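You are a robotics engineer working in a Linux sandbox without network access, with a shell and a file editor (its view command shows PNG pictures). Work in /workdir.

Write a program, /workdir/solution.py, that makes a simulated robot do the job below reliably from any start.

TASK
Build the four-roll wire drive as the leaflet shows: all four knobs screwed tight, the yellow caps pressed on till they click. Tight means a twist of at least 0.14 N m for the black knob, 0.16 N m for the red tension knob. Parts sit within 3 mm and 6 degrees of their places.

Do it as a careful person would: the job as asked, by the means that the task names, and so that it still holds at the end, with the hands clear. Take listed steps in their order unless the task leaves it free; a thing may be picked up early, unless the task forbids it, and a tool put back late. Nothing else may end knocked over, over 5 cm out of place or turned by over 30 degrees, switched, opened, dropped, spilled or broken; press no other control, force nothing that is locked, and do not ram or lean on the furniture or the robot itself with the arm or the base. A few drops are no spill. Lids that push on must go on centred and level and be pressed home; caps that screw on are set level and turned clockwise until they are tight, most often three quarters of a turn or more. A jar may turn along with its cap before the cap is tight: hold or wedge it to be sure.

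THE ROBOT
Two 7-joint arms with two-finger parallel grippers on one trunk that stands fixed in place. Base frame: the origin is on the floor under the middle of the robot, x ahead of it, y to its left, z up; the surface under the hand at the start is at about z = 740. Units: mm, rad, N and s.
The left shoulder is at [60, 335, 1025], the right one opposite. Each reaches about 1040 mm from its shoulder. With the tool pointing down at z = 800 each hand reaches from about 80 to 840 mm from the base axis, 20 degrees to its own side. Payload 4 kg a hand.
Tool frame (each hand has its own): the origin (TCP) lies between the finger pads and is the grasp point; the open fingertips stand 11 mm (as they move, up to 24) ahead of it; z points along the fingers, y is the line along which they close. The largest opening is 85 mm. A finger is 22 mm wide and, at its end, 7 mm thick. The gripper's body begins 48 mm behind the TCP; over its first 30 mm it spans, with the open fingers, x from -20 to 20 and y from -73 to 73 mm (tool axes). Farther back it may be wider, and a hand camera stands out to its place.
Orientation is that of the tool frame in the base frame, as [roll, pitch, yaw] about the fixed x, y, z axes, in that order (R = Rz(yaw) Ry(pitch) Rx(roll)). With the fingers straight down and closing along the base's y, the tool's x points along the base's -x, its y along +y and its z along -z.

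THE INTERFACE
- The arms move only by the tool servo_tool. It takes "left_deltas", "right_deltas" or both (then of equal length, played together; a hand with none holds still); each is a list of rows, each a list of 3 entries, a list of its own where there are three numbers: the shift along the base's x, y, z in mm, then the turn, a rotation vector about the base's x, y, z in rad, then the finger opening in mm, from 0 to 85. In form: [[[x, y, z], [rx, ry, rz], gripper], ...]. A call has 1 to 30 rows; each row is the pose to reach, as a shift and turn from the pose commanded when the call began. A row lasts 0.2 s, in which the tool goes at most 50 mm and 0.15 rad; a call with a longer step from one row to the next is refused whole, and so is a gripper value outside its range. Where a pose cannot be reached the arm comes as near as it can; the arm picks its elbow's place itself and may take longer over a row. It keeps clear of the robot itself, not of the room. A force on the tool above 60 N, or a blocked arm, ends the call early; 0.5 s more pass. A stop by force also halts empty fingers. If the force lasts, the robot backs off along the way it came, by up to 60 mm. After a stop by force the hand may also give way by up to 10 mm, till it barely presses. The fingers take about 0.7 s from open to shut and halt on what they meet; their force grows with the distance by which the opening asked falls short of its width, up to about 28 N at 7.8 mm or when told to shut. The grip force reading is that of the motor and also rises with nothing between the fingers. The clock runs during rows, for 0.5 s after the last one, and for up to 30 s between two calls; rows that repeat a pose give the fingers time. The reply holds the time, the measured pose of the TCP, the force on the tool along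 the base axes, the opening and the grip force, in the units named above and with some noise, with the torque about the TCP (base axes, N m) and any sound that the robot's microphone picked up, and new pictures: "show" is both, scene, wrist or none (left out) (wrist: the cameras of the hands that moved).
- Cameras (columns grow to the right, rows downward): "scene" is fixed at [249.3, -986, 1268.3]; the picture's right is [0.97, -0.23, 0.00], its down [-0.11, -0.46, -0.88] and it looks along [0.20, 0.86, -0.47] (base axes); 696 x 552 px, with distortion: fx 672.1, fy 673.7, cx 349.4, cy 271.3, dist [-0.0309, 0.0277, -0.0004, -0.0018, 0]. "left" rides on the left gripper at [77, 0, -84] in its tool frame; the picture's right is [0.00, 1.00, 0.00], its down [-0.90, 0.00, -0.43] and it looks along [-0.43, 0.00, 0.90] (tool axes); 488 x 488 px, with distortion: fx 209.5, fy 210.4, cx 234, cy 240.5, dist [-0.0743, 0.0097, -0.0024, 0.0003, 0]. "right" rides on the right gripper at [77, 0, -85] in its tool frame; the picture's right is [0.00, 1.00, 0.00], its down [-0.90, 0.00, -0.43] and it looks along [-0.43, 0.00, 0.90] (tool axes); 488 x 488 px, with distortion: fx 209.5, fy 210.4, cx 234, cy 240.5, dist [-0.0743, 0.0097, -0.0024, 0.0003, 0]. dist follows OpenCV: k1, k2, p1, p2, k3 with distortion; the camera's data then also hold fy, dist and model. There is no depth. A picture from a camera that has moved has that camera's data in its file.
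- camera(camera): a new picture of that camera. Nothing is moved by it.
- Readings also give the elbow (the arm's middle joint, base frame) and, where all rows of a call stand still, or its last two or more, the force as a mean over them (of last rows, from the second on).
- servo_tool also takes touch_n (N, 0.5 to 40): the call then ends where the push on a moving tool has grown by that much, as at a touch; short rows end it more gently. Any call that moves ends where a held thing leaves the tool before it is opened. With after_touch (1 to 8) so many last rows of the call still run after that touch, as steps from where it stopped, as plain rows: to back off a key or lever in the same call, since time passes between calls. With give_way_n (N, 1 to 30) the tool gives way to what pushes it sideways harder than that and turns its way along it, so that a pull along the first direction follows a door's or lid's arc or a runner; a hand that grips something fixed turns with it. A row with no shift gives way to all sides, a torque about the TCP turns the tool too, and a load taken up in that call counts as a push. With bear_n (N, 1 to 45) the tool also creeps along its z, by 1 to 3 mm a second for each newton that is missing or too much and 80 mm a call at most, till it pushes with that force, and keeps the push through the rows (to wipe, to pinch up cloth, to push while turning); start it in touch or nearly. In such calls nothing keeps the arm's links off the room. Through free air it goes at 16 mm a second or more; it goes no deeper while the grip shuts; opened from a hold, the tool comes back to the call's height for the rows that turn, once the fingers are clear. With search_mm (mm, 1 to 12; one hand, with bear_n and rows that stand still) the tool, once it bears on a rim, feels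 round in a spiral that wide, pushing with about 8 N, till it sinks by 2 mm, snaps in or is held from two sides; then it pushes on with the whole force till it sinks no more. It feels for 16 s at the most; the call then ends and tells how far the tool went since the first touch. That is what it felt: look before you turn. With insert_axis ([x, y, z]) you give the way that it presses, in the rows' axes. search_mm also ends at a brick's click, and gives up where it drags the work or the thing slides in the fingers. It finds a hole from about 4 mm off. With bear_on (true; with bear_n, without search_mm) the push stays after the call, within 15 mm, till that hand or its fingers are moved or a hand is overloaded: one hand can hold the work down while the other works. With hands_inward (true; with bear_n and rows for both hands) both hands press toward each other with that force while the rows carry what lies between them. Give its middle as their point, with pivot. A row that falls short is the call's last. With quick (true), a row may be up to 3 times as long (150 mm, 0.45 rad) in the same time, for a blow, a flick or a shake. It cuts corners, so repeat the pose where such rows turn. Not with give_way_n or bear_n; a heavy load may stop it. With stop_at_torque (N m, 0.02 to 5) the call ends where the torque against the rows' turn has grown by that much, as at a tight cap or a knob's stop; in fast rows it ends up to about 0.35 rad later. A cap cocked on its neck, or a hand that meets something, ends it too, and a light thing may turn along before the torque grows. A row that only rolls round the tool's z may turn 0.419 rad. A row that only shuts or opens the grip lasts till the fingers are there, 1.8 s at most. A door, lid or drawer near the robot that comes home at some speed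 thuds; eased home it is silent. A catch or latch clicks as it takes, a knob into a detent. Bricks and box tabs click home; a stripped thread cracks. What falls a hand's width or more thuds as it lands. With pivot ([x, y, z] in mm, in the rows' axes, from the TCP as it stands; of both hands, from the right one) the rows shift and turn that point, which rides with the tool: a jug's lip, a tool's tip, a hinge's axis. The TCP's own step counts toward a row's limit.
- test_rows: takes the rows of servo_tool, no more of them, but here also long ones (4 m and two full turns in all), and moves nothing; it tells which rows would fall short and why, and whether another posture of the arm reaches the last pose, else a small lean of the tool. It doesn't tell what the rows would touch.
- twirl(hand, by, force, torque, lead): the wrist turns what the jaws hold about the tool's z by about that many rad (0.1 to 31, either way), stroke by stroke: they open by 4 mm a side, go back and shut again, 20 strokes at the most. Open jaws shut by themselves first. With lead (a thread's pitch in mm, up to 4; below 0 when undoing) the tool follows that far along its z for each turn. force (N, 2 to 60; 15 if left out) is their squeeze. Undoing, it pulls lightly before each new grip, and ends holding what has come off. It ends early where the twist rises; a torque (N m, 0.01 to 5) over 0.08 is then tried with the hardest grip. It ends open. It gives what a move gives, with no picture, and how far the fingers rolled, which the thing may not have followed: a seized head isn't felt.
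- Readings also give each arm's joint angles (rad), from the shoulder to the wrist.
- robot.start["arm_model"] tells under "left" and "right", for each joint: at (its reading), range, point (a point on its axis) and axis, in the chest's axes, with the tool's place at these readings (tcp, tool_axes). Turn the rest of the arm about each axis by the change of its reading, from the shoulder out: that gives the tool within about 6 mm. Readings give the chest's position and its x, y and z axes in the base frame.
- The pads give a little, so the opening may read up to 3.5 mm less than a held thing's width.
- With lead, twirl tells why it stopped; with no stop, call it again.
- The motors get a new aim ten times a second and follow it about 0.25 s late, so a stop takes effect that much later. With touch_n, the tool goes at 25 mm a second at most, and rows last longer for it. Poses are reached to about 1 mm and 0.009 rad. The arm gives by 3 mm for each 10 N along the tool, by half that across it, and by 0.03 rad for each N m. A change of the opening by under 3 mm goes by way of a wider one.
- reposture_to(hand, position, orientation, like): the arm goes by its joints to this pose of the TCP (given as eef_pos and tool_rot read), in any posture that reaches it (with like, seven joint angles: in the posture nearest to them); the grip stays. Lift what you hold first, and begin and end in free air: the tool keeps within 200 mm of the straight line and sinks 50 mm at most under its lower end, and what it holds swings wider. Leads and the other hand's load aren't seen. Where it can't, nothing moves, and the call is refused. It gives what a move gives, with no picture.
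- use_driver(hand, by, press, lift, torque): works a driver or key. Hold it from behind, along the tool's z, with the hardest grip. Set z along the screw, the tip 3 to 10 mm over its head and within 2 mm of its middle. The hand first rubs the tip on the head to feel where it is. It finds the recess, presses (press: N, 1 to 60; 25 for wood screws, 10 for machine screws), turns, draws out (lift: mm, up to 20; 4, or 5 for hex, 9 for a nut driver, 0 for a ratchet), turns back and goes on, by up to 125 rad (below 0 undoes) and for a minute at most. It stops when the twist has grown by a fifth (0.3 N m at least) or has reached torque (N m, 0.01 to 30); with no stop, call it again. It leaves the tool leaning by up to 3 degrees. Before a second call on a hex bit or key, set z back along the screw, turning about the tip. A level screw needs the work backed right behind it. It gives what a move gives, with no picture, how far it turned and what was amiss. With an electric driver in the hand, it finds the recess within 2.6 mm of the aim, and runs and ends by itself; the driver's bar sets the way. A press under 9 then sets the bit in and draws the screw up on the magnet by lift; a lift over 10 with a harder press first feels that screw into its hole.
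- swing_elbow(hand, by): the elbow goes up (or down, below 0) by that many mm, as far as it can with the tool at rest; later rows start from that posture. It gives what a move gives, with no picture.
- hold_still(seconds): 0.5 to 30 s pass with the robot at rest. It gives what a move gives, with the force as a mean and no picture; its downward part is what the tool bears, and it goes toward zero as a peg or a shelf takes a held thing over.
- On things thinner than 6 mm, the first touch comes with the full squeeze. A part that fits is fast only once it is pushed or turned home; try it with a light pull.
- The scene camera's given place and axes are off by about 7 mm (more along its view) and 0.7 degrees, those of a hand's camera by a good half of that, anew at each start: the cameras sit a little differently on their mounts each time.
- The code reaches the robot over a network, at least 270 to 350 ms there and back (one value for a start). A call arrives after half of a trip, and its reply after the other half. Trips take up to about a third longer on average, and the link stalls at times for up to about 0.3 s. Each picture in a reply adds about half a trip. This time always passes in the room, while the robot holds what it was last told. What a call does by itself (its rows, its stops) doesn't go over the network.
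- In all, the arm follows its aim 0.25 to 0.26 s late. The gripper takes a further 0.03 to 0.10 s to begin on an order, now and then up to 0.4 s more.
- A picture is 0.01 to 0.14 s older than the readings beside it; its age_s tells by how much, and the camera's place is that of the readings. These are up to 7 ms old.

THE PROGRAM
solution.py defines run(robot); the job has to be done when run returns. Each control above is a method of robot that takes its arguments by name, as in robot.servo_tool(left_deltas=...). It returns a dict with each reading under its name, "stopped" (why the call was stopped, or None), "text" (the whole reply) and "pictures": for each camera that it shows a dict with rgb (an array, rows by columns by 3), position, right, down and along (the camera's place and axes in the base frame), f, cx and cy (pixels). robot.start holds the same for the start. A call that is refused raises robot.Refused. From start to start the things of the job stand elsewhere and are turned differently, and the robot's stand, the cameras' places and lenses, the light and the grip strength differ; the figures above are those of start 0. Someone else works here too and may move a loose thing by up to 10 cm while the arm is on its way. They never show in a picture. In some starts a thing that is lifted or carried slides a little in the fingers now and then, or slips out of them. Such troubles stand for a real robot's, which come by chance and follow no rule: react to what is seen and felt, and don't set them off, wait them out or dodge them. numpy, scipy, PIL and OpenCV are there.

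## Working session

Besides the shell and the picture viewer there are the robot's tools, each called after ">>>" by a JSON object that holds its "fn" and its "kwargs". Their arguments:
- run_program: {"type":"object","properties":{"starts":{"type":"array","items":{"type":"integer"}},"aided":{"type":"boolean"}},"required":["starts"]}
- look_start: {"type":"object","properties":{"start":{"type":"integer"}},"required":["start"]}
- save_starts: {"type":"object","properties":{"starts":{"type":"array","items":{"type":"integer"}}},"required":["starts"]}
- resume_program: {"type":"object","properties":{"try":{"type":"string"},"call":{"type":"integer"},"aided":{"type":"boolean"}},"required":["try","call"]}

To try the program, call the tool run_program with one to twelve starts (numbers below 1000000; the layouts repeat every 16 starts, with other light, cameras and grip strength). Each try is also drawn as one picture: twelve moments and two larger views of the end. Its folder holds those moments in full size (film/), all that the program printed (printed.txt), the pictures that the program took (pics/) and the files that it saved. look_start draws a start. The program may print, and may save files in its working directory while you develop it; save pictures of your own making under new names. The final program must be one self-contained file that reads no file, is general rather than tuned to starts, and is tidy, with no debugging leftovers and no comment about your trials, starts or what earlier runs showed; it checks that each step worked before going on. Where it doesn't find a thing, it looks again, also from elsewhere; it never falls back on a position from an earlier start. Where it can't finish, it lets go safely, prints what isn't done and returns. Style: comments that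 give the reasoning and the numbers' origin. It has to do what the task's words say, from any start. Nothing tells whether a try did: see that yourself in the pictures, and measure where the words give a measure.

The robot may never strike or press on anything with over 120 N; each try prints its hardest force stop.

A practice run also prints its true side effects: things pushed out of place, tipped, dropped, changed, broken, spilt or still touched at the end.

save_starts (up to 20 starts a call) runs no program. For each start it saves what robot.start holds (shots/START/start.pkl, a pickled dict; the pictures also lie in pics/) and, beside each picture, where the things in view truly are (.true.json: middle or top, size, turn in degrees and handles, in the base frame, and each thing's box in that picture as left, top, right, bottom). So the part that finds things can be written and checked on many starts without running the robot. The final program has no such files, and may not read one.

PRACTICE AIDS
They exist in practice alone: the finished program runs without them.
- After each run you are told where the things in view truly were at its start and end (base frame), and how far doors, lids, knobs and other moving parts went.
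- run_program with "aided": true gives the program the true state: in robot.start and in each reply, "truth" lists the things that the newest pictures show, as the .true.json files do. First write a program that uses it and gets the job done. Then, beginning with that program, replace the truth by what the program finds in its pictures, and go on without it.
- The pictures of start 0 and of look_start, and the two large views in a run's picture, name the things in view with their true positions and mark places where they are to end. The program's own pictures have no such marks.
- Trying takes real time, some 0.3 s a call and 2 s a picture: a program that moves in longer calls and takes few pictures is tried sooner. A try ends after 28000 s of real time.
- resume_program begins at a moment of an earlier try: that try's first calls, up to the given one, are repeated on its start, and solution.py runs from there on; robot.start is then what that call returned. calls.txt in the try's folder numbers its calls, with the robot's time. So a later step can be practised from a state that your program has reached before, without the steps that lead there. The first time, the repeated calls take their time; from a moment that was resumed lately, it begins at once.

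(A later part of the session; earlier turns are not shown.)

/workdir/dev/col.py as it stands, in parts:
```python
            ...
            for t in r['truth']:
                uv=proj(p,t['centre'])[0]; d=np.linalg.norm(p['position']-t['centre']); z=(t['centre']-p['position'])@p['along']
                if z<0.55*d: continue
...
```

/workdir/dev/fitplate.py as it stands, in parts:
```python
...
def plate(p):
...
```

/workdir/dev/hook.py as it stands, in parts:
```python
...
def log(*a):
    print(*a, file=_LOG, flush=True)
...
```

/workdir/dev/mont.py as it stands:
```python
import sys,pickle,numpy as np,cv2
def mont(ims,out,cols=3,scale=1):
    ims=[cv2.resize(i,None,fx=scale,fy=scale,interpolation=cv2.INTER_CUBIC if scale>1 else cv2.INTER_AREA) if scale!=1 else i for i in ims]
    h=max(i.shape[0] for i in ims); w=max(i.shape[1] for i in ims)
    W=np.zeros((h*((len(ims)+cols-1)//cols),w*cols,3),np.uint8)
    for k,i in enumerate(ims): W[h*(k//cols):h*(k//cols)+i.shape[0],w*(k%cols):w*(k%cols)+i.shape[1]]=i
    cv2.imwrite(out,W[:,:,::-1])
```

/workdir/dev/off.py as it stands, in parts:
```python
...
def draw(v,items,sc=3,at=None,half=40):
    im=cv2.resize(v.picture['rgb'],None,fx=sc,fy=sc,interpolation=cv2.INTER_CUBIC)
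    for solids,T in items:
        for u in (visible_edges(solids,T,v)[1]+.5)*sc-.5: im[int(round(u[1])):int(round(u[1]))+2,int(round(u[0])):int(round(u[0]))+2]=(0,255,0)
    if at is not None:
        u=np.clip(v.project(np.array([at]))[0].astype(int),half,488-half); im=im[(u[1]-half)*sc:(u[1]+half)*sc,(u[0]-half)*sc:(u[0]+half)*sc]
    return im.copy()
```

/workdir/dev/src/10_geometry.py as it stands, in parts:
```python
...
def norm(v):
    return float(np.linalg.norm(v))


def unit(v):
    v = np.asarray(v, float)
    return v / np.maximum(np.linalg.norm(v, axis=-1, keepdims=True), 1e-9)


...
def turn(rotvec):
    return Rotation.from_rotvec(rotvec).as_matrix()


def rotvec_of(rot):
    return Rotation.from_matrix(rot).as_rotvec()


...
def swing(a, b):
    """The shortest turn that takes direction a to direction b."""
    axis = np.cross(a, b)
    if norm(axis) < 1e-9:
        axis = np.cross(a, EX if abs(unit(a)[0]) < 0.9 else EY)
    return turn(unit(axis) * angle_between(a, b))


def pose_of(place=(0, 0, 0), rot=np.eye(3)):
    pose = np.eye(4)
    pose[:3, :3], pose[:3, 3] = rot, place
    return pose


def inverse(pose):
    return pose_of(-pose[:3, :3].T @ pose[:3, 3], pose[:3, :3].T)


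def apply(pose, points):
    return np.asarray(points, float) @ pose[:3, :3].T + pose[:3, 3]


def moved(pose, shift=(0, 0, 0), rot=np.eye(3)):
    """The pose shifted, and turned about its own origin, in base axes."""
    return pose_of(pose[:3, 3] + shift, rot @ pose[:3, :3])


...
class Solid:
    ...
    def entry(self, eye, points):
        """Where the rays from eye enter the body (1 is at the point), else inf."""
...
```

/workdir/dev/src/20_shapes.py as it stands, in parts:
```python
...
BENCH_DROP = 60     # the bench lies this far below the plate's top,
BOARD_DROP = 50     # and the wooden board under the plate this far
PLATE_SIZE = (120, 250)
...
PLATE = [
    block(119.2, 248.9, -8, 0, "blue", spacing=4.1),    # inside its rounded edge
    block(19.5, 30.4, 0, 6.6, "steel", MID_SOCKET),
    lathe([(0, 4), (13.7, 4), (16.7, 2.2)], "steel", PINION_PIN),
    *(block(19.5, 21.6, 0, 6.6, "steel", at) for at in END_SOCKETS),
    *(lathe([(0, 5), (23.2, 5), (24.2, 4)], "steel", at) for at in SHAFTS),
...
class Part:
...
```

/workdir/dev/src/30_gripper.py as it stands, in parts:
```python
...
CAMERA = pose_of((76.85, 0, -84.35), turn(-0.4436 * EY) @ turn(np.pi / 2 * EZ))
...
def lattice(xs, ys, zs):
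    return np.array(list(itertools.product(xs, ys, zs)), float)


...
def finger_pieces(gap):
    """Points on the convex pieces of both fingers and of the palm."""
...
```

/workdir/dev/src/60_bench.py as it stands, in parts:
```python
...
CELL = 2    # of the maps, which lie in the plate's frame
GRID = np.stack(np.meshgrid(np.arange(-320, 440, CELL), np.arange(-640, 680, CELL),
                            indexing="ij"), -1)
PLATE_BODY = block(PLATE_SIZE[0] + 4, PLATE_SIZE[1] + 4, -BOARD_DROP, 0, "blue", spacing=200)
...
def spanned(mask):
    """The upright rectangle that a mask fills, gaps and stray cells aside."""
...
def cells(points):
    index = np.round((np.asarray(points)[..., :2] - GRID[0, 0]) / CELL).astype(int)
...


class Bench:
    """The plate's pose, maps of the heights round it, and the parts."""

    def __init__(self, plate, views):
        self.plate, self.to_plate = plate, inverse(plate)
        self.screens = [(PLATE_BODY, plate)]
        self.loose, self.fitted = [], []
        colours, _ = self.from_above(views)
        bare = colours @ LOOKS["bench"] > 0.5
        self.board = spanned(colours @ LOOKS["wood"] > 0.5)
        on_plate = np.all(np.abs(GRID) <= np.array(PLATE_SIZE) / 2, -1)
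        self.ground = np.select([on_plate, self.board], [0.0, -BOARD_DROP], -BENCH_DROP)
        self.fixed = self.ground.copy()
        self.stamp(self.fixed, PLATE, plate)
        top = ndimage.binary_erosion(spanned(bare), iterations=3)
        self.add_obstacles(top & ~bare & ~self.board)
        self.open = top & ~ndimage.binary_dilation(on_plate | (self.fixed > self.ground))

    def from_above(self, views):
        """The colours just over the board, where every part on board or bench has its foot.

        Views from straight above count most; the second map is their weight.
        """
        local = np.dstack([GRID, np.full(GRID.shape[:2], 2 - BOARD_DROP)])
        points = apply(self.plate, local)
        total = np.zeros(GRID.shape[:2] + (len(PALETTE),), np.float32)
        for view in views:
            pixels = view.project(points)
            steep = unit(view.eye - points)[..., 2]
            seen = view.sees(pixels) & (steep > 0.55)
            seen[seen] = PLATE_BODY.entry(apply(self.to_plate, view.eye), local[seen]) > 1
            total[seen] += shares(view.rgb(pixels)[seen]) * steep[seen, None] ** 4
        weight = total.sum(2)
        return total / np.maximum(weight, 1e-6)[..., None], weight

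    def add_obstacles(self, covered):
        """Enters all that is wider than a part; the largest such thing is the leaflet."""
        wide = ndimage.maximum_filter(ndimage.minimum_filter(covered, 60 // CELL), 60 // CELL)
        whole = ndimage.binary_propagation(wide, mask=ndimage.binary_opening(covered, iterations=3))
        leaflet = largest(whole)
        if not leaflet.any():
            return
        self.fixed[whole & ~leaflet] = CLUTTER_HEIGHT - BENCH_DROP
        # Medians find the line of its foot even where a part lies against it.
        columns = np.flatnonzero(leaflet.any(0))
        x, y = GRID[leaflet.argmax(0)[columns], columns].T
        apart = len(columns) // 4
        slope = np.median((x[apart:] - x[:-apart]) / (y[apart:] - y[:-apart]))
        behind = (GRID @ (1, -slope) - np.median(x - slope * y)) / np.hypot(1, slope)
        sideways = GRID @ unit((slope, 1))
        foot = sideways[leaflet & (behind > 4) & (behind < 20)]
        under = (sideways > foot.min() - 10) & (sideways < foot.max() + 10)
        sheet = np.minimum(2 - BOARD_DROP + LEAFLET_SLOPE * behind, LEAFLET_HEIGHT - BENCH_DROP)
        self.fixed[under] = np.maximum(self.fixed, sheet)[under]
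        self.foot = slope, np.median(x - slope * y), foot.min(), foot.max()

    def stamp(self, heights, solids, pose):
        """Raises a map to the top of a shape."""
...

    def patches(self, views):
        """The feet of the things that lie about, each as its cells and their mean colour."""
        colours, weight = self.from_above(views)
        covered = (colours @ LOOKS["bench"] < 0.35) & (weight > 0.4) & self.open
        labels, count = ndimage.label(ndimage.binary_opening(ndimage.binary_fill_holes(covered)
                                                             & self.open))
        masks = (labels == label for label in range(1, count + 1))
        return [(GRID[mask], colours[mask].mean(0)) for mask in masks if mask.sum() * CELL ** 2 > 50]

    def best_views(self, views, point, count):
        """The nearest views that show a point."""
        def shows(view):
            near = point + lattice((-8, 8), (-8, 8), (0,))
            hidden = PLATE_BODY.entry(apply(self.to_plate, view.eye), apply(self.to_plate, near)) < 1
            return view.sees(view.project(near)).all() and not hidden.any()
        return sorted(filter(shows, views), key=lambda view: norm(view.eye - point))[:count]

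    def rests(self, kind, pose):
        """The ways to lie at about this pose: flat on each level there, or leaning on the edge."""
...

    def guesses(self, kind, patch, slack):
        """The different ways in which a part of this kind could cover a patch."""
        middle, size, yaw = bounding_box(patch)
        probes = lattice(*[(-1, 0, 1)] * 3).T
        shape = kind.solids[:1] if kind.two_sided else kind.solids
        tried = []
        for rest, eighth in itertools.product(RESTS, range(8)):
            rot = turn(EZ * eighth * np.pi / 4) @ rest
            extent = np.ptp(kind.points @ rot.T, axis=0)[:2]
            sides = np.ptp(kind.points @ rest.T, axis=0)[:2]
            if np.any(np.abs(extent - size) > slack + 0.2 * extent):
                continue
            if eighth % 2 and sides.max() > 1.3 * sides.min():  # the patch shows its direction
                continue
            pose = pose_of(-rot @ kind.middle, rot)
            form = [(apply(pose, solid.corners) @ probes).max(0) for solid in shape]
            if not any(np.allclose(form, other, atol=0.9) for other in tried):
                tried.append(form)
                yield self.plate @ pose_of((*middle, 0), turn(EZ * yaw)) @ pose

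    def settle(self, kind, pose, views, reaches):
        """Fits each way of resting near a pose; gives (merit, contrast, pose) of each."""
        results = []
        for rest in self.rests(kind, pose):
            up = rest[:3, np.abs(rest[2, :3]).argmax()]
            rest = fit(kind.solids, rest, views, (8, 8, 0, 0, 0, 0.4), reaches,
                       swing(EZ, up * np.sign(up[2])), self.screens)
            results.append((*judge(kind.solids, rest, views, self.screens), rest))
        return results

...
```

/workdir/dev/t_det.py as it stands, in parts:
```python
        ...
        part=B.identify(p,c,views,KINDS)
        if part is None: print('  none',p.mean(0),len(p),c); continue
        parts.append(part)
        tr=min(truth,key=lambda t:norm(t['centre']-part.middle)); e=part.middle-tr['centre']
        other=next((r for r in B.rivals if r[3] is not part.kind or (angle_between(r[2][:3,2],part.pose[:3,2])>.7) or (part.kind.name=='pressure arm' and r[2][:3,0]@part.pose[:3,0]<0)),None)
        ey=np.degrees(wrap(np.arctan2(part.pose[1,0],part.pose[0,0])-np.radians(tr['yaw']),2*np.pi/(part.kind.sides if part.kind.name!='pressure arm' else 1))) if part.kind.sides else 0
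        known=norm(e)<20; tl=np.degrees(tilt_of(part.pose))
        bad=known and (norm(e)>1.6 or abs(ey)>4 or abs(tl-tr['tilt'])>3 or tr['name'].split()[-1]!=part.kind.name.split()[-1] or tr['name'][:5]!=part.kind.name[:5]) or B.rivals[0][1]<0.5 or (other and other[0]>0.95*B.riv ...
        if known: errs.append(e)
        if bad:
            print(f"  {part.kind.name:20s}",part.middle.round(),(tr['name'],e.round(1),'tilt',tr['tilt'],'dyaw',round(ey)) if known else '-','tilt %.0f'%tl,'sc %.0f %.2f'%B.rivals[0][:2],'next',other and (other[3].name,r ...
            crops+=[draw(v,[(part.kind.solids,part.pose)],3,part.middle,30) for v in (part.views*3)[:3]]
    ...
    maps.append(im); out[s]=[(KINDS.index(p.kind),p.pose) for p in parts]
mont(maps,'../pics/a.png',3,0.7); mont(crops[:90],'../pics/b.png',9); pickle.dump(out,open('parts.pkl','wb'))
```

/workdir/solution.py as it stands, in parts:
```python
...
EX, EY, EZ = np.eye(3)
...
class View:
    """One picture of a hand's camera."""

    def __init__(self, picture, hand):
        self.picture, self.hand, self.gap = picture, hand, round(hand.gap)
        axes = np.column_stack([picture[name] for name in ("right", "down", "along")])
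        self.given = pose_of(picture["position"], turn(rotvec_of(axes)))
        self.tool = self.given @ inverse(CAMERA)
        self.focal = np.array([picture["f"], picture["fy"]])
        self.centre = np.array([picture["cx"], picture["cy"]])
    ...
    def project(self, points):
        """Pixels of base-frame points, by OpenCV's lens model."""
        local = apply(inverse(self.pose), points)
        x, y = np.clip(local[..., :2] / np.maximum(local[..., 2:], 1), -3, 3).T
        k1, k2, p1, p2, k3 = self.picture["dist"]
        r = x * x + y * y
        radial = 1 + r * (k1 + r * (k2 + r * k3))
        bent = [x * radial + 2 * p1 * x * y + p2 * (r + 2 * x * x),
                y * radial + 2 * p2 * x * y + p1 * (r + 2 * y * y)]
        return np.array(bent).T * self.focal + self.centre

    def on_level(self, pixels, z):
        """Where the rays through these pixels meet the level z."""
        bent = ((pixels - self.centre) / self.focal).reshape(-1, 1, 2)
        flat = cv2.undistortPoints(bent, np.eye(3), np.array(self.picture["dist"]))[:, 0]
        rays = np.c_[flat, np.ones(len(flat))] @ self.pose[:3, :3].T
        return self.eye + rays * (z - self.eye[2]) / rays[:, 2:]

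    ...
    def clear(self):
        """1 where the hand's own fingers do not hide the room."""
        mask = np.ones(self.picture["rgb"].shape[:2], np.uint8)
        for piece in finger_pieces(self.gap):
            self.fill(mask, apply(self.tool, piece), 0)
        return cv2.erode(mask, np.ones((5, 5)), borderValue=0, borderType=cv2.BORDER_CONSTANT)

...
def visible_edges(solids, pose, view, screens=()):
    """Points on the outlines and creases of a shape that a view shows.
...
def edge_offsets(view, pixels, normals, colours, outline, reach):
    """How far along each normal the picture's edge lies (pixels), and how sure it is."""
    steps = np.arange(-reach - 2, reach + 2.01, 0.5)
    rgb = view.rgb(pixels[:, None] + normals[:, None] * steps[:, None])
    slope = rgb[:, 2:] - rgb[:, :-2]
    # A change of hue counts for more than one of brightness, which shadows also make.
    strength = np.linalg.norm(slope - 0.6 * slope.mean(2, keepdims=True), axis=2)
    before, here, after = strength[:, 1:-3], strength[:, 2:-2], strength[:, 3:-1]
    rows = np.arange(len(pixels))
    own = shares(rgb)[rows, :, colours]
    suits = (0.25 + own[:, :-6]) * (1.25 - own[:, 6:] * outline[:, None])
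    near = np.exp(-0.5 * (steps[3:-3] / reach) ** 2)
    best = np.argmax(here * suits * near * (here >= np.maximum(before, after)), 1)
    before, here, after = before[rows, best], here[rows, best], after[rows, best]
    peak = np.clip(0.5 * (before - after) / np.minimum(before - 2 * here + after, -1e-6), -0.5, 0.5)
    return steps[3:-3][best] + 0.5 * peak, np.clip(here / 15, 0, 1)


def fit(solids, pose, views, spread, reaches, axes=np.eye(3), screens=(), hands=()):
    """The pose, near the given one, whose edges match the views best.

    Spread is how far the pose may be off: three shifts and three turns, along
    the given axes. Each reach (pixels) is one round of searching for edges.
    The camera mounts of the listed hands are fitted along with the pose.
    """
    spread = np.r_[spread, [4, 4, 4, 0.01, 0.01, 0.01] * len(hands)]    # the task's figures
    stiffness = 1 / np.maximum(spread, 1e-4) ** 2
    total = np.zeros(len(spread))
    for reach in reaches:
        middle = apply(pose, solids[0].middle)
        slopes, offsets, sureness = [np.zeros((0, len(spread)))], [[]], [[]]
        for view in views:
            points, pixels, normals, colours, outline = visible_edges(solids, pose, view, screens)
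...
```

```bash
cd /workdir/dev && cat > src/40_vision.py <<'EOF'
# ------------------------------------------------------------------- vision

WOOD = np.array([185, 157, 111.0])      # each camera is balanced to see the board so

# Mean and spread of redness, yellowness and brightness, as measured in balanced pictures.
PALETTE = {
    "wood": ((0.16, 0.24, 5.05), (0.04, 0.028, 0.25)),
    "dim wood": ((0.2, 0.2, 4.45), (0.03, 0.035, 0.2)),
    "green": ((-0.14, 0.24, 4.75), (0.045, 0.035, 0.3)),
    "dim green": ((-0.08, 0.16, 4.2), (0.04, 0.04, 0.22)),
    "rim": ((0.01, 0.24, 4.8), (0.05, 0.025, 0.3)),     # wood and green, blurred together
    "blue": ((-0.22, 0.0, 4.6), (0.05, 0.03, 0.35)),
    "brass": ((0.22, 0.58, 4.9), (0.1, 0.08, 0.35)),
    "dim brass": ((0.34, 0.43, 4.2), (0.05, 0.09, 0.22)),
    "yellow": ((0.16, 0.9, 5.1), (0.08, 0.12, 0.35)),
    "red": ((0.92, -0.35, 4.25), (0.13, 0.1, 0.35)),
    "white": ((0.02, 0.06, 5.35), (0.03, 0.025, 0.15)),
    "dim white": ((0.07, 0.12, 4.8), (0.04, 0.03, 0.28)),
    "steel": ((0.02, 0.02, 5.1), (0.04, 0.03, 0.22)),
    "grey": ((0.05, 0.01, 4.6), (0.045, 0.035, 0.15)),
    "black": ((0.07, -0.01, 4.1), (0.05, 0.045, 0.22)),
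}

# The colours that each surface may take on: metal mirrors its surroundings, black has a sheen.
LOOKS = {
    "wood": {"wood": 1, "dim wood": 1, "rim": 0.5},
    "bench": {"wood": 1, "dim wood": 1, "green": 1, "dim green": 1, "rim": 1},
    "blue": {"blue": 1},
    "brass": {"brass": 1, "dim brass": 1, "yellow": 0.7},
    "yellow": {"yellow": 1, "brass": 0.7, "dim brass": 0.5},
    "red": {"red": 1},
    "white": {"white": 1, "dim white": 1, "steel": 0.9, "grey": 0.5, "black": 0.2},
    "steel": {"white": 0.9, "dim white": 0.8, "steel": 1, "grey": 1, "black": 0.5},
    "pin": {"white": 0.6, "dim white": 1, "steel": 1, "grey": 1, "black": 1},
    "black": {"black": 1, "grey": 0.8, "steel": 0.3, "dim white": 0.2},
    "hole": dict.fromkeys(PALETTE, 0.7),
}
SURFACES = list(LOOKS)


def sample(image, pixels, how=cv2.INTER_LINEAR):
    grid = np.float32(pixels).reshape(-1, pixels.shape[-2], 2)
    return cv2.remap(image, grid, None, how).reshape(pixels.shape[:-1] + image.shape[2:])


class View:
    """One picture of a hand's camera."""

    def __init__(self, picture, hand):
        self.picture, self.hand, self.gap = picture, hand, round(hand.gap)
        axes = np.column_stack([picture[name] for name in ("right", "down", "along")])
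        self.given = pose_of(picture["position"], turn(rotvec_of(axes)))
        self.tool = self.given @ inverse(CAMERA)
        self.focal = np.array([picture["f"], picture["fy"]])
        self.centre = np.array([picture["cx"], picture["cy"]])

    @property
    def pose(self):
        return self.given @ self.hand.mount

    @property
    def eye(self):
        return self.pose[:3, 3]

    def project(self, points):
        """Pixels of base-frame points, by OpenCV's lens model."""
        local = (points - self.eye) @ self.pose[:3, :3]
        x, y = np.clip(local[..., :2] / np.maximum(local[..., 2:], 1), -3, 3).T
        k1, k2, p1, p2, k3 = self.picture["dist"]
        r = x * x + y * y
        radial = 1 + r * (k1 + r * (k2 + r * k3))
        bent = [x * radial + 2 * p1 * x * y + p2 * (r + 2 * x * x),
                y * radial + 2 * p2 * x * y + p1 * (r + 2 * y * y)]
        return np.array(bent).T * self.focal + self.centre

    def on_level(self, pixels, z):
        """Where the rays through these pixels meet the level z."""
        bent = ((pixels - self.centre) / self.focal).reshape(-1, 1, 2)
        flat = cv2.undistortPoints(bent, np.eye(3), np.array(self.picture["dist"]))[:, 0]
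        rays = np.c_[flat, np.ones(len(flat))] @ self.pose[:3, :3].T
        return self.eye + rays * (z - self.eye[2]) / np.minimum(rays[:, 2:], -0.01)

    def fill(self, canvas, points, value, origin=(0, 0)):
        """Paints the convex hull of the points, placed to a sixteenth of a pixel."""
        pixels = np.round((self.project(points) - origin) * 16).astype(np.int32)
        cv2.fillConvexPoly(canvas, cv2.convexHull(pixels), value, cv2.LINE_8, 4)

    @cached_property
    def clear(self):
        """1 where the hand's own fingers do not hide the room."""
        mask = np.ones(self.picture["rgb"].shape[:2], np.uint8)
        for piece in finger_pieces(self.gap):
            self.fill(mask, apply(self.tool, piece), 0)
        return cv2.erode(mask, np.ones((5, 5)), borderValue=0, borderType=cv2.BORDER_CONSTANT)

    def sees(self, pixels):
        return sample(self.clear, pixels, cv2.INTER_NEAREST) > 0

    @cached_property
    def layers(self):
        """For each surface, how much each pixel looks like it (0 to 255)."""
        r, g, b = cv2.split(np.log(np.float32(self.picture["rgb"] * self.hand.gain) + 10))
        traits = r - g, g - b - (r - g) / 2, g
        likely = np.array([sum(((trait - m) / s) ** 2 for trait, m, s in zip(traits, *colour))
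                           for colour in PALETTE.values()])
        likely = (1 + likely / 4) ** -4     # heavy tails, for the blends along edges
        looks = np.float32([[look.get(colour, 0) for colour in PALETTE] for look in LOOKS.values()])
        return np.uint8(np.tensordot(looks, likely / likely.sum(0), 1) * 255)

    def likeness(self, surfaces, pixels):
        """How much the pixels look like the surfaces with these indices (0 to 1)."""
        _, rows, columns = self.layers.shape
        stacked = pixels + np.multiply.outer(surfaces, (0, rows))
        return sample(self.layers.reshape(-1, columns), stacked) / 255


class Edges:
    """Points on the outlines and creases of a shape, as far as a view shows them.

    Screens are (solid, pose) pairs that may stand in the way.
    """

    def __init__(self, solids, pose, view, screens=()):
        eye = apply(inverse(pose), view.eye)
        found = []
        for solid in solids:
            facing = (solid.normals @ eye > solid.offsets)[solid.faces]
            outline = facing[:, 0] != facing[:, 1]
            keep = np.flatnonzero(outline | facing.all(1) & solid.sharp)
            for other in solids:
                if other is not solid:      # an edge vanishes even in front of its own colour
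                    t = other.entry(eye, solid.points[keep])
                    keep = keep[np.isinf(t) if other.colour == solid.colour else t > 0.995]
            found.append((solid.points[keep], solid.tangents[keep], solid.outward[keep],
                          np.full(len(keep), SURFACES.index(solid.colour)), outline[keep]))
        points, tangents, outward, surfaces, outline = map(np.concatenate, zip(*found))
        world = apply(pose, [points, points + 0.1 * tangents, points + 0.1 * outward])
        pixels, ahead, beside = view.project(world)
        normals = unit(ahead - pixels)[:, ::-1] * (1, -1)
        normals *= np.sign(np.sum(normals * (beside - pixels), 1, keepdims=True))
        keep = view.sees(pixels)
        for solid, place in screens:
            back = inverse(place)
            keep &= solid.entry(apply(back, view.eye), apply(back, world[0])) > 0.99
        self.view, self.count = view, keep.sum()
        self.points, self.pixels, self.normals, self.surfaces, self.outline = (
            array[keep] for array in (world[0], pixels, normals, surfaces, outline))

    def pulls(self):
        """By how many pixels each edge moves outward for a mm along each base axis."""
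        nudged = self.view.project(self.points + 0.1 * np.eye(3)[:, None])
        return np.sum((nudged - self.pixels) * self.normals, 2).T / 0.1

    def contrasts(self, shifts):
        """For each shift of the shape, how much its colour falls off across its outline."""
        middle = self.points.mean(0)
        pixels = self.pixels + (self.view.project(middle + shifts) - self.view.project(middle))[:, None]
        inner, outer = (self.view.likeness(self.surfaces, pixels + way * self.normals)
                        for way in (-2, 2))
        return (inner - 0.7 * outer) @ self.outline

    def offsets(self, reach):
        """How far along each normal the picture's edge lies (pixels), and how sure it is."""
        steps = np.arange(-reach - 2, reach + 2.01, 0.5)
        pixels = self.pixels + self.normals * steps[:, None, None]
        rgb = sample(self.view.picture["rgb"], pixels, cv2.INTER_CUBIC) * self.view.hand.gain
        slope = rgb[2:] - rgb[:-2]
        # A change of hue counts for more than one of brightness, which shadows also make.
        strength = np.linalg.norm(slope - 0.6 * slope.mean(2, keepdims=True), axis=2)
        before, here, after = strength[1:-3], strength[2:-2], strength[3:-1]
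        own = self.view.likeness(self.surfaces, pixels)
        suits = (0.25 + own[:-6]) * (1.25 - own[6:] * self.outline)
        near = np.exp(-0.5 * (steps[3:-3, None] / reach) ** 2)
        best = np.argmax(here * suits * near * (here >= np.maximum(before, after)), 0)
        before, here, after, level = (array[best, np.arange(self.count)]
                                      for array in (before, here, after, rgb[3:-3, :, 1]))
        peak = np.clip((before - after) / np.minimum(before - 2 * here + after, -1e-6), -1, 1)
        return steps[3:-3][best] + peak / 4, np.minimum(here / (4 + 0.08 * level), 1)


def shown_edges(solids, pose, views, screens):
    return [edges for edges in (Edges(solids, pose, view, screens) for view in views) if edges.count]


def slide(solids, pose, views, shifts, screens=()):
    """The pose, moved by that one of the shifts which suits the colours best."""
    total = sum(edges.contrasts(shifts) for edges in shown_edges(solids, pose, views, screens))
    return moved(pose, shifts[np.argmax(total - 0.01 * np.linalg.norm(shifts, axis=1))])


def fit(solids, pose, views, spread, reaches, axes=np.eye(3), screens=(), hands=()):
    """The pose, near the given one, whose edges match the views best.

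    Spread is how far the pose may be off: three shifts and three turns, along
    the given axes. Each reach (pixels) is one round of searching for edges.
    The camera mounts of the listed hands are fitted along with the pose.
    """
    spread = np.r_[spread, [4, 4, 4, 0.01, 0.01, 0.01] * len(hands)]    # the task's figures
    stiffness = 1 / np.maximum(spread, 1e-5) ** 2
    total = np.zeros(len(spread))
    for reach in reaches:
        middle = apply(pose, solids[0].middle)
        found = []
        for edges in shown_edges(solids, pose, views, screens):
            pulls, view = edges.pulls(), edges.view
            columns = [pulls @ axes, np.cross(edges.points - middle, pulls) @ axes]
            for hand in hands:
                seen = -view.pose[:3, :3] * (hand is view.hand)
                columns += [pulls @ seen, np.cross(edges.points - view.eye, pulls) @ seen]
            found.append((np.hstack(columns), *edges.offsets(reach)))
        if not found:
            break
        slopes, offsets, sure = map(np.concatenate, zip(*found))
        step = np.zeros(len(spread))
        for scale in reach * np.array([1, 0.5, 0.3, 0.2, 0.2, 0.2]):    # outliers fade out
            weighted = slopes.T * sure / (1 + ((offsets - slopes @ step) / scale) ** 2)
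            step = np.linalg.solve(weighted @ slopes + np.diag(stiffness),
                                   weighted @ offsets - stiffness * total)
        total += step
        pose = pose_of(middle + axes @ step[:3], turn(axes @ step[3:6])) @ moved(pose, -middle)
        for hand, change in zip(hands, step[6:].reshape(-1, 6)):
            hand.mount = hand.mount @ pose_of(change[:3], turn(change[3:]))
    return pose


@dataclass(order=True)
class Match:
    """How well a shape at a pose accounts for some views."""
    merit: float    # ranks rivals: the area (mm^2) explained, with a bonus for each edge found
    colour: float   # the share of its area that has its colour
    edges: float    # the share of its edges that the views show
    pose: np.ndarray = field(compare=False)
    kind: Kind = field(compare=False)

    @property
    def good(self):
        return self.colour > 0.55 and self.edges > 0.35


def judge(kind, pose, views, screens=(), backdrop=None):
    """The Match of a part. Backdrop tells which pixels would show something else without it."""
    solids = kind.solids
    merit, colours, hits = 0, [[0]], [[0]]
    for edges in shown_edges(solids, pose, views, screens):
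        view = edges.view
        offsets, sure = edges.offsets(2)
        hits.append(sure * np.exp(-(offsets / 0.9) ** 2))
        corners = view.project(apply(pose, np.vstack([solid.corners for solid in solids])))
        low, high = np.clip([corners.min(0) - 1, corners.max(0) + 2], 0, len(view.clear)).astype(int)
        labels = np.zeros((high - low)[::-1], np.uint8)
        for solid in sorted(solids, key=lambda solid: -norm(apply(pose, solid.middle) - view.eye)):
            if solid.colour != "hole":
                view.fill(labels, apply(pose, solid.corners), SURFACES.index(solid.colour) + 1, low)
        labels *= view.clear[low[1]:high[1], low[0]:high[0]]
        pixels = np.argwhere(labels)[:, ::-1] + low
        own = view.layers[labels[labels > 0] - 1, pixels[:, 1], pixels[:, 0]] / 255
        colours.append(own)
        telling = backdrop(view, pixels) if backdrop and len(pixels) else True
        area = (norm(pose[:3, 3] - view.eye) / view.focal[0]) ** 2
        merit += area * np.sum(own - np.where(telling, 0.4, 0.75)) + 4 * np.sum(hits[-1] - 0.3)
    return Match(merit / max(len(views), 1), np.concatenate(colours).mean(),
                 np.concatenate(hits).mean(), pose, kind)


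EOF
python3 - <<'EOF'
s=open('src/60_bench.py').read()
a=s.index("class Bench"); b=s.index("    def add_obstacles")
s=s[:a]+'''class Bench:
    """The plate's pose, maps of the heights round it, and the parts."""

    def __init__(self, plate, views):
        self.plate, self.to_plate = plate, inverse(plate)
        self.screens = [(PLATE_BODY, plate)]
        self.loose, self.fitted = [], []
        looks, seen = self.from_above(views)
        bare = looks["bench"] > 0.5
        self.board = spanned(looks["wood"] > 0.5)
        on_plate = np.all(np.abs(GRID) <= np.array(PLATE_SIZE) / 2, -1)
        self.ground = np.select([on_plate, self.board], [0.0, -BOARD_DROP], -BENCH_DROP)
        self.fixed = self.ground.copy()
        self.stamp(self.fixed, PLATE, plate)
        top = ndimage.binary_erosion(spanned(bare), iterations=2)
        self.add_obstacles(top & seen & ~bare & ~self.board)
        self.open = top & ~ndimage.binary_dilation(on_plate | (self.fixed > self.ground))

    def from_above(self, views):
        """Maps of each surface just over the board, and of where they are known.

        Every part on the board or on the bench cuts that level, so all views
        agree on its foot there, while its top smears out. Steep views count most.
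        """
        local = np.dstack([GRID, np.full(GRID.shape[:2], 2 - BOARD_DROP)])
        points = apply(self.plate, local)
        total, weights = 0, 1e-6
        for view in views:
            pixels = view.project(points)
            steep = unit(view.eye - points)[..., 2]
            seen = view.sees(pixels) & (steep > 0.55)
            seen[seen] = PLATE_BODY.entry(apply(self.to_plate, view.eye), local[seen]) > 1
            weight = np.float32(seen * steep ** 4)
            total = total + weight * [sample(layer, pixels) for layer in view.layers]
            weights = weights + weight
        return dict(zip(SURFACES, total / (255 * weights))), weights > 0.4

'''+s[b:]
s=s.replace("self.fixed[whole & ~leaflet] = CLUTTER","clutter = ndimage.binary_propagation(whole & ~leaflet, mask=ndimage.binary_opening(covered))\n        self.fixed[clutter] = CLUTTER")
a=s.index("    def patches"); b=s.index("    def best_views")
s=s[:a]+'''    def patches(self, views):
        """The feet of the things that lie about, each as its cells and their mean looks."""
        looks, seen = self.from_above(views)
        covered = ndimage.binary_fill_holes((looks["bench"] < 0.35) & seen & self.open) & self.open
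        labels, count = ndimage.label(ndimage.binary_opening(covered))
        masks = (labels == label for label in range(1, count + 1))
        return [(GRID[mask], {surface: look[mask].mean() for surface, look in looks.items()})
                for mask in masks if mask.sum() * CELL ** 2 > 50]

    def backdrop(self, view, pixels):
        """Which pixels look at the open bench, and not at the floor, the plate or the leaflet."""
        hits = view.on_level(pixels, self.plate[2, 3] - BENCH_DROP)
        return self.open[cells(apply(self.to_plate, hits))]

'''+s[b:]
s=s.replace("def guesses(self, kind, patch, slack)","def guesses(self, kind, patch)").replace("> slack + 0.2 * extent):","> 11 + 0.2 * extent):      # shadows add to a patch")
a=s.index("    def settle")
s=s[:a]+'''    def settle(self, kind, pose, views, reaches, roam=0):
        """The matches of the ways to rest near a pose, which may be roam mm off."""
        matches = []
        steps = np.arange(-roam, roam + 1, 2)
        for rest in self.rests(kind, pose):
            if roam:
                rest = slide(kind.solids, rest, views, lattice(steps, steps, (0,)), self.screens)
            up = rest[:3, np.abs(rest[2, :3]).argmax()]
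            rest = fit(kind.solids, rest, views, (8, 8, 0, 0, 0, 0.4), reaches,
                       swing(EZ, up * np.sign(up[2])), self.screens)
            matches.append(judge(kind, rest, views, self.screens, self.backdrop))
        return matches

    def identify(self, patch, looks, views, kinds):
        """The part that explains a patch best, or None."""
        views = self.best_views(views, apply(self.plate, (*patch.mean(0), 10 - BOARD_DROP)), 4)
        kinds = [kind for kind in kinds if max(looks[solid.colour] for solid in kind.solids[:2]
                                               if solid.colour not in ("hole", "pin")) > 0.35]
        rivals = [match for kind in kinds for pose in self.guesses(kind, patch)
                  for match in self.settle(kind, pose, views, (3,), roam=12)]
        self.n = len(rivals)
        for count in (6, 3):
            rivals = [match for rival in sorted(rivals)[-count:]
                      for match in self.settle(rival.kind, rival.pose, views, (3, 2))]
        self.rivals = sorted(rivals)[::-1]
        best = max(rivals, default=None)
        return Part(best.kind, best.pose, views) if best and best.good else None


'''
open('src/60_bench.py','w').write(s)
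s=open('off.py').read()
s=s.replace("visible_edges(solids,T,v)[1]","Edges(solids,T,v).pixels")
open('off.py','w').write(s)
s=open('t_det.py').read()
s=s.replace("r[3] is not","r.kind is not").replace("r[2][:3","r.pose[:3").replace("other[3].name","other.kind.name").replace("other[2]","other.pose").replace("other[0]","other.merit").replace("B.rivals[0][1]<0.5","b.colour<0.7 or b.edges<0.5").replace("B.rivals[0][0]","b.merit").replace("'sc %.0f %.2f'%B.rivals[0][:2]","'sc %.0f %.2f %.2f'%(b.merit,b.colour,b.edges)").replace("parts.append(part)","parts.append(part); b=B.rivals[0]").replace("len(p),c)","len(p),[(r.kind.name,round(r.merit),r.colour.round(2),r.edges.round(2)) for r in B.rivals[:1]])").replace("len(B.rivals)","B.n").replace("'parts.pkl'","f'parts{sys.argv[1]}.pkl'").replace("'../pics/b.png'","f'../pics/b{sys.argv[1]}.png'")
open('t_det.py','w').write(s)
EOF
export OMP_NUM_THREADS=1 OPENBLAS_NUM_THREADS=1; python3 t_det.py 0 1 2 3 4 5 > o1.txt & python3 t_det.py 6 7 8 9 10 11 > o2.txt; wait; cat o1.txt o2.txt | sed 's/board.*foot/foot/; s/np.float64//g; s/array//g' | cut -c1-200
```

```text
== 0 foot [  -0.12  179.6  -280.14  149.26] 18 patches
  white gear           [589. 197. 756.] ('white gear', ([-0.3,  0.9, -0.1]), 'tilt', 0, 'dyaw', 0) tilt 0 sc 1527 0.95 0.46 next ('grooved drive roll', 878, 0) 2 4
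  counts [0, 0, 0, 0, 0, 0, 0, 0, 0, 0] err [ 0.15  0.61 -0.02] [0.34 0.3  0.36] t 1.3 0.7 7.8
== 1 foot [  -0.05  199.27 -280.03  148.75] 18 patches
  black knob           [365. 190. 762.] ('black knob', ([ 0.3,  0.3, -0.1]), 'tilt', 0, 'dyaw', 0) tilt 0 sc 469 0.69 0.83 next None 30 4
  pressure arm         [ 446. -507.  766.] ('pressure arm', ([ 0.7, -0.5,  0.2]), 'tilt', 9, 'dyaw', 0) tilt 10 sc 2362 0.94 0.80 next ('pressure arm', 2247, 10) 9 4
  white gear           [655. 326. 746.] ('white gear', ([ 0. , -0.8, -0.1]), 'tilt', 0, 'dyaw', 0) tilt 0 sc 1856 0.90 0.48 next ('grooved drive roll', 1282, 0) 2 3
  counts [0, 0, 0, 0, 0, 0, 0, 0, 0, 0] err [ 0.62  0.25 -0.05] [0.25 0.43 0.07] t 1.3 0.8 7.8
== 2 foot [  -0.06  201.58 -132.69  294.1 ] 18 patches
  white gear           [445. 158. 756.] ('white gear', ([ 0.7, -0.5, -0.1]), 'tilt', 0, 'dyaw', 0) tilt 0 sc 1805 0.95 0.42 next ('grooved drive roll', 984, 0) 2 4
  pressure arm         [ 706. -345.  767.] ('pressure arm', ([ 1.6,  0.5, -0.1]), 'tilt', 0, 'dyaw', 0) tilt 0 sc 2263 0.89 0.75 next ('pressure arm', 2107, 0) 6 4
  black knob           [667. 256. 762.] ('black knob', ([ 1. ,  0.9, -0.1]), 'tilt', 0, 'dyaw', 0) tilt 0 sc 337 0.63 0.85 next None 26 4
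  counts [0, 0, 0, 0, 0, 0, 0, 0, 0, 0] err [ 1.    0.63 -0.14] [0.35 0.33 0.01] t 1.2 0.8 6.7
== 3 foot [  -0.11  191.14 -283.88  142.83] 18 patches
  white gear           [577.  61. 756.] ('white gear', ([-0.8,  0.5,  0.2]), 'tilt', 0, 'dyaw', 0) tilt 0 sc 1937 0.98 0.48 next ('grooved drive roll', 1000, 0) 2 4
  white gear           [ 659. -133.  756.] ('white gear', ([-0.4,  0.6,  0.2]), 'tilt', 0, 'dyaw', 0) tilt 0 sc 2027 0.97 0.45 next ('grooved drive roll', 1056, 0) 2 4
  counts [0, 0, 0, 0, 0, 0, 0, 0, 0, 0] err [-0.32  0.44  0.14] [0.34 0.22 0.13] t 1.2 0.8 6.7
== 4 foot [   0.11  190.74 -163.31  263.39] 18 patches
  white gear           [581. 342. 756.] ('white gear', ([-0.5, -1.2,  0. ]), 'tilt', 0, 'dyaw', 0) tilt 0 sc 1864 0.92 0.43 next ('grooved drive roll', 1154, 0) 2 4
  black knob           [771. 298. 752.] ('black knob', ([ 0.3, -1.1,  0. ]), 'tilt', 180, 'dyaw', 0) tilt 180 sc 339 0.60 0.69 next None 38 4
  counts [0, 0, 0, 0, 0, 0, 0, 0, 0, 0] err [-0.34 -0.42  0.08] [0.31 0.48 0.3 ] t 1.1 0.7 6.7
== 5 foot [   0.  192. -278.  146.] 18 patches
  white gear           [ 324. -220.  756.] ('white gear', ([0.5, 0.8, 0.2]), 'tilt', 0, 'dyaw', 0) tilt 0 sc 1902 0.97 0.49 next ('grooved drive roll', 966, 0) 2 4
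  grooved drive roll   [ 407. -431.  746.] ('grooved drive roll', ([0.7, 1.5, 0.2]), 'tilt', 0, 'dyaw', 0) tilt 0 sc 1278 0.85 0.76 next ('white wire guide', 658, 90) 29 4
  counts [0, 0, 0, 0, 0, 0, 0, 0, 0, 0] err [0.27 0.96 0.25] [0.33 0.3  0.33] t 1.0 0.7 7.5
== 6 foot [  -0.06  200.67 -140.12  284.78] 18 patches
  black knob           [216. 134. 752.] ('black knob', ([-0.2,  0.2,  0.1]), 'tilt', 0, 'dyaw', 0) tilt 0 sc 210 0.65 0.72 next None 31 4
  pressure arm         [ 317. -234.  767.] ('pressure arm', ([-0.4,  0.3,  0.1]), 'tilt', 0, 'dyaw', 0) tilt 0 sc 2452 0.95 0.73 next ('pressure arm', 2370, 0) 6 4
  white gear           [382. 188. 756.] ('white gear', ([-0.3,  0.4,  0.1]), 'tilt', 0, 'dyaw', 0) tilt 0 sc 1589 0.93 0.48 next ('grooved drive roll', 906, 0) 2 4
  white gear           [ 455. -186.  756.] ('white gear', ([-0. ,  0.6,  0.1]), 'tilt', 0, 'dyaw', 0) tilt 0 sc 1816 0.97 0.48 next ('grooved drive roll', 948, 0) 2 4
  counts [0, 0, 0, 0, 0, 0, 0, 0, 0, 0] err [-0.03  0.47  0.12] [0.44 0.25 0.05] t 1.4 0.9 7.8
== 7 foot [   0.03  173.79 -185.75  242.75] 18 patches
  white gear           [311. 304. 756.] ('white gear', ([0.8, 0. , 0. ]), 'tilt', 0, 'dyaw', 0) tilt 0 sc 1743 0.92 0.48 next ('grooved drive roll', 1091, 0) 2 4
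  white gear           [553. -36. 756.] ('white gear', ([ 1. , -0.2,  0. ]), 'tilt', 0, 'dyaw', 0) tilt 0 sc 1790 0.94 0.49 next ('grooved drive roll', 1007, 0) 2 4
  counts [0, 0, 0, 0, 0, 0, 0, 0, 0, 0] err [ 0.66 -0.38  0.07] [0.35 0.26 0.14] t 1.2 0.8 7.3
== 8 foot [   0.05  175.38 -250.35  176.21] 18 patches
  black knob           [ 284. -514.  762.] ('black knob', ([-0.4,  0.2,  0. ]), 'tilt', 0, 'dyaw', 0) tilt 0 sc 461 0.68 0.83 next None 28 4
  brass wire guide     [ 291. -379.  768.] ('brass wire guide', ([-0.2, -0.1,  0. ]), 'tilt', 0, 'dyaw', -5) tilt 0 sc 400 0.82 0.56 next None 42 4
  white gear           [ 543. -201.  756.] ('white gear', ([-0.2,  0.3,  0. ]), 'tilt', 0, 'dyaw', 0) tilt 0 sc 1897 0.94 0.47 next ('grooved drive roll', 1082, 0) 2 4
  black pressure roll  [ 588. -517.  751.] ('black pressure roll', ([-2.3,  1. ,  5.5]), 'tilt', 0, 'dyaw', 0) tilt 17 sc 752 0.80 0.43 next ('black knob', 489, 0) 28 4
  counts [0, 0, 0, 0, 0, 0, 0, 0, 0, 0] err [-0.42  0.07  0.34] [0.52 0.32 1.32] t 1.1 0.8 7.3
== 9 foot [   0.02  216.42 -237.82  188.3 ] 20 patches
  black knob           [505. 245. 762.] ('black knob', ([-0.2, -0.5, -0. ]), 'tilt', 0, 'dyaw', 0) tilt 0 sc 425 0.69 0.82 next None 28 4
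  white gear           [596. 241. 756.] ('white gear', ([-1.2, -0.2, -0. ]), 'tilt', 0, 'dyaw', 0) tilt 0 sc 1975 0.97 0.47 next ('grooved drive roll', 1056, 0) 2 4
  none [119.72 578.21] 208 [('black knob', 135, (0.57), (0.32))]
  none [125.98 549.16] 116 [('brass pinion', 367, (0.61), (0.31))]
  counts [0, 0, 0, 0, 0, 0, 0, 0, 0, 0] err [-0.35 -0.38 -0.04] [0.29 0.19 0.01] t 1.1 0.8 8.2
== 10 foot [  -0.02  184.87 -287.91  138.39] 18 patches
  pressure arm         [414. 448. 756.] ('pressure arm', ([ 1.3, -7.7, -2.7]), 'tilt', 32, 'dyaw', 0) tilt 0 sc 2008 0.82 0.36 next ('pressure arm', 1945, 0) 12 4
  counts [0, 0, 0, 0, 0, 0, 0, 0, 0, 0] err [ 0.4  -0.94 -0.76] [0.27 1.78 0.49] t 1.2 0.8 7.4
== 11 foot [   0.02  200.02 -250.25  173.94] 18 patches
  white gear           [ 359. -541.  746.] ('white gear', ([ 0.8,  0.5, -0. ]), 'tilt', 0, 'dyaw', 0) tilt 0 sc 1978 0.95 0.50 next ('grooved drive roll', 1092, 0) 2 4
  black knob           [510. 348. 752.] ('black knob', ([-0.7,  0.7, -0. ]), 'tilt', 0, 'dyaw', 0) tilt 0 sc 468 0.68 0.73 next None 34 4
  black knob           [ 658. -482.  754.] ('black knob', ([-0.1,  0.9,  0.4]), 'tilt', 90, 'dyaw', 0) tilt 90 sc 462 0.67 0.68 next None 34 3
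  counts [0, 0, 0, 0, 0, 0, 0, 0, 0, 0] err [-0.04  0.68 -0.02] [0.36 0.26 0.13] t 1.1 0.8 6.5
```

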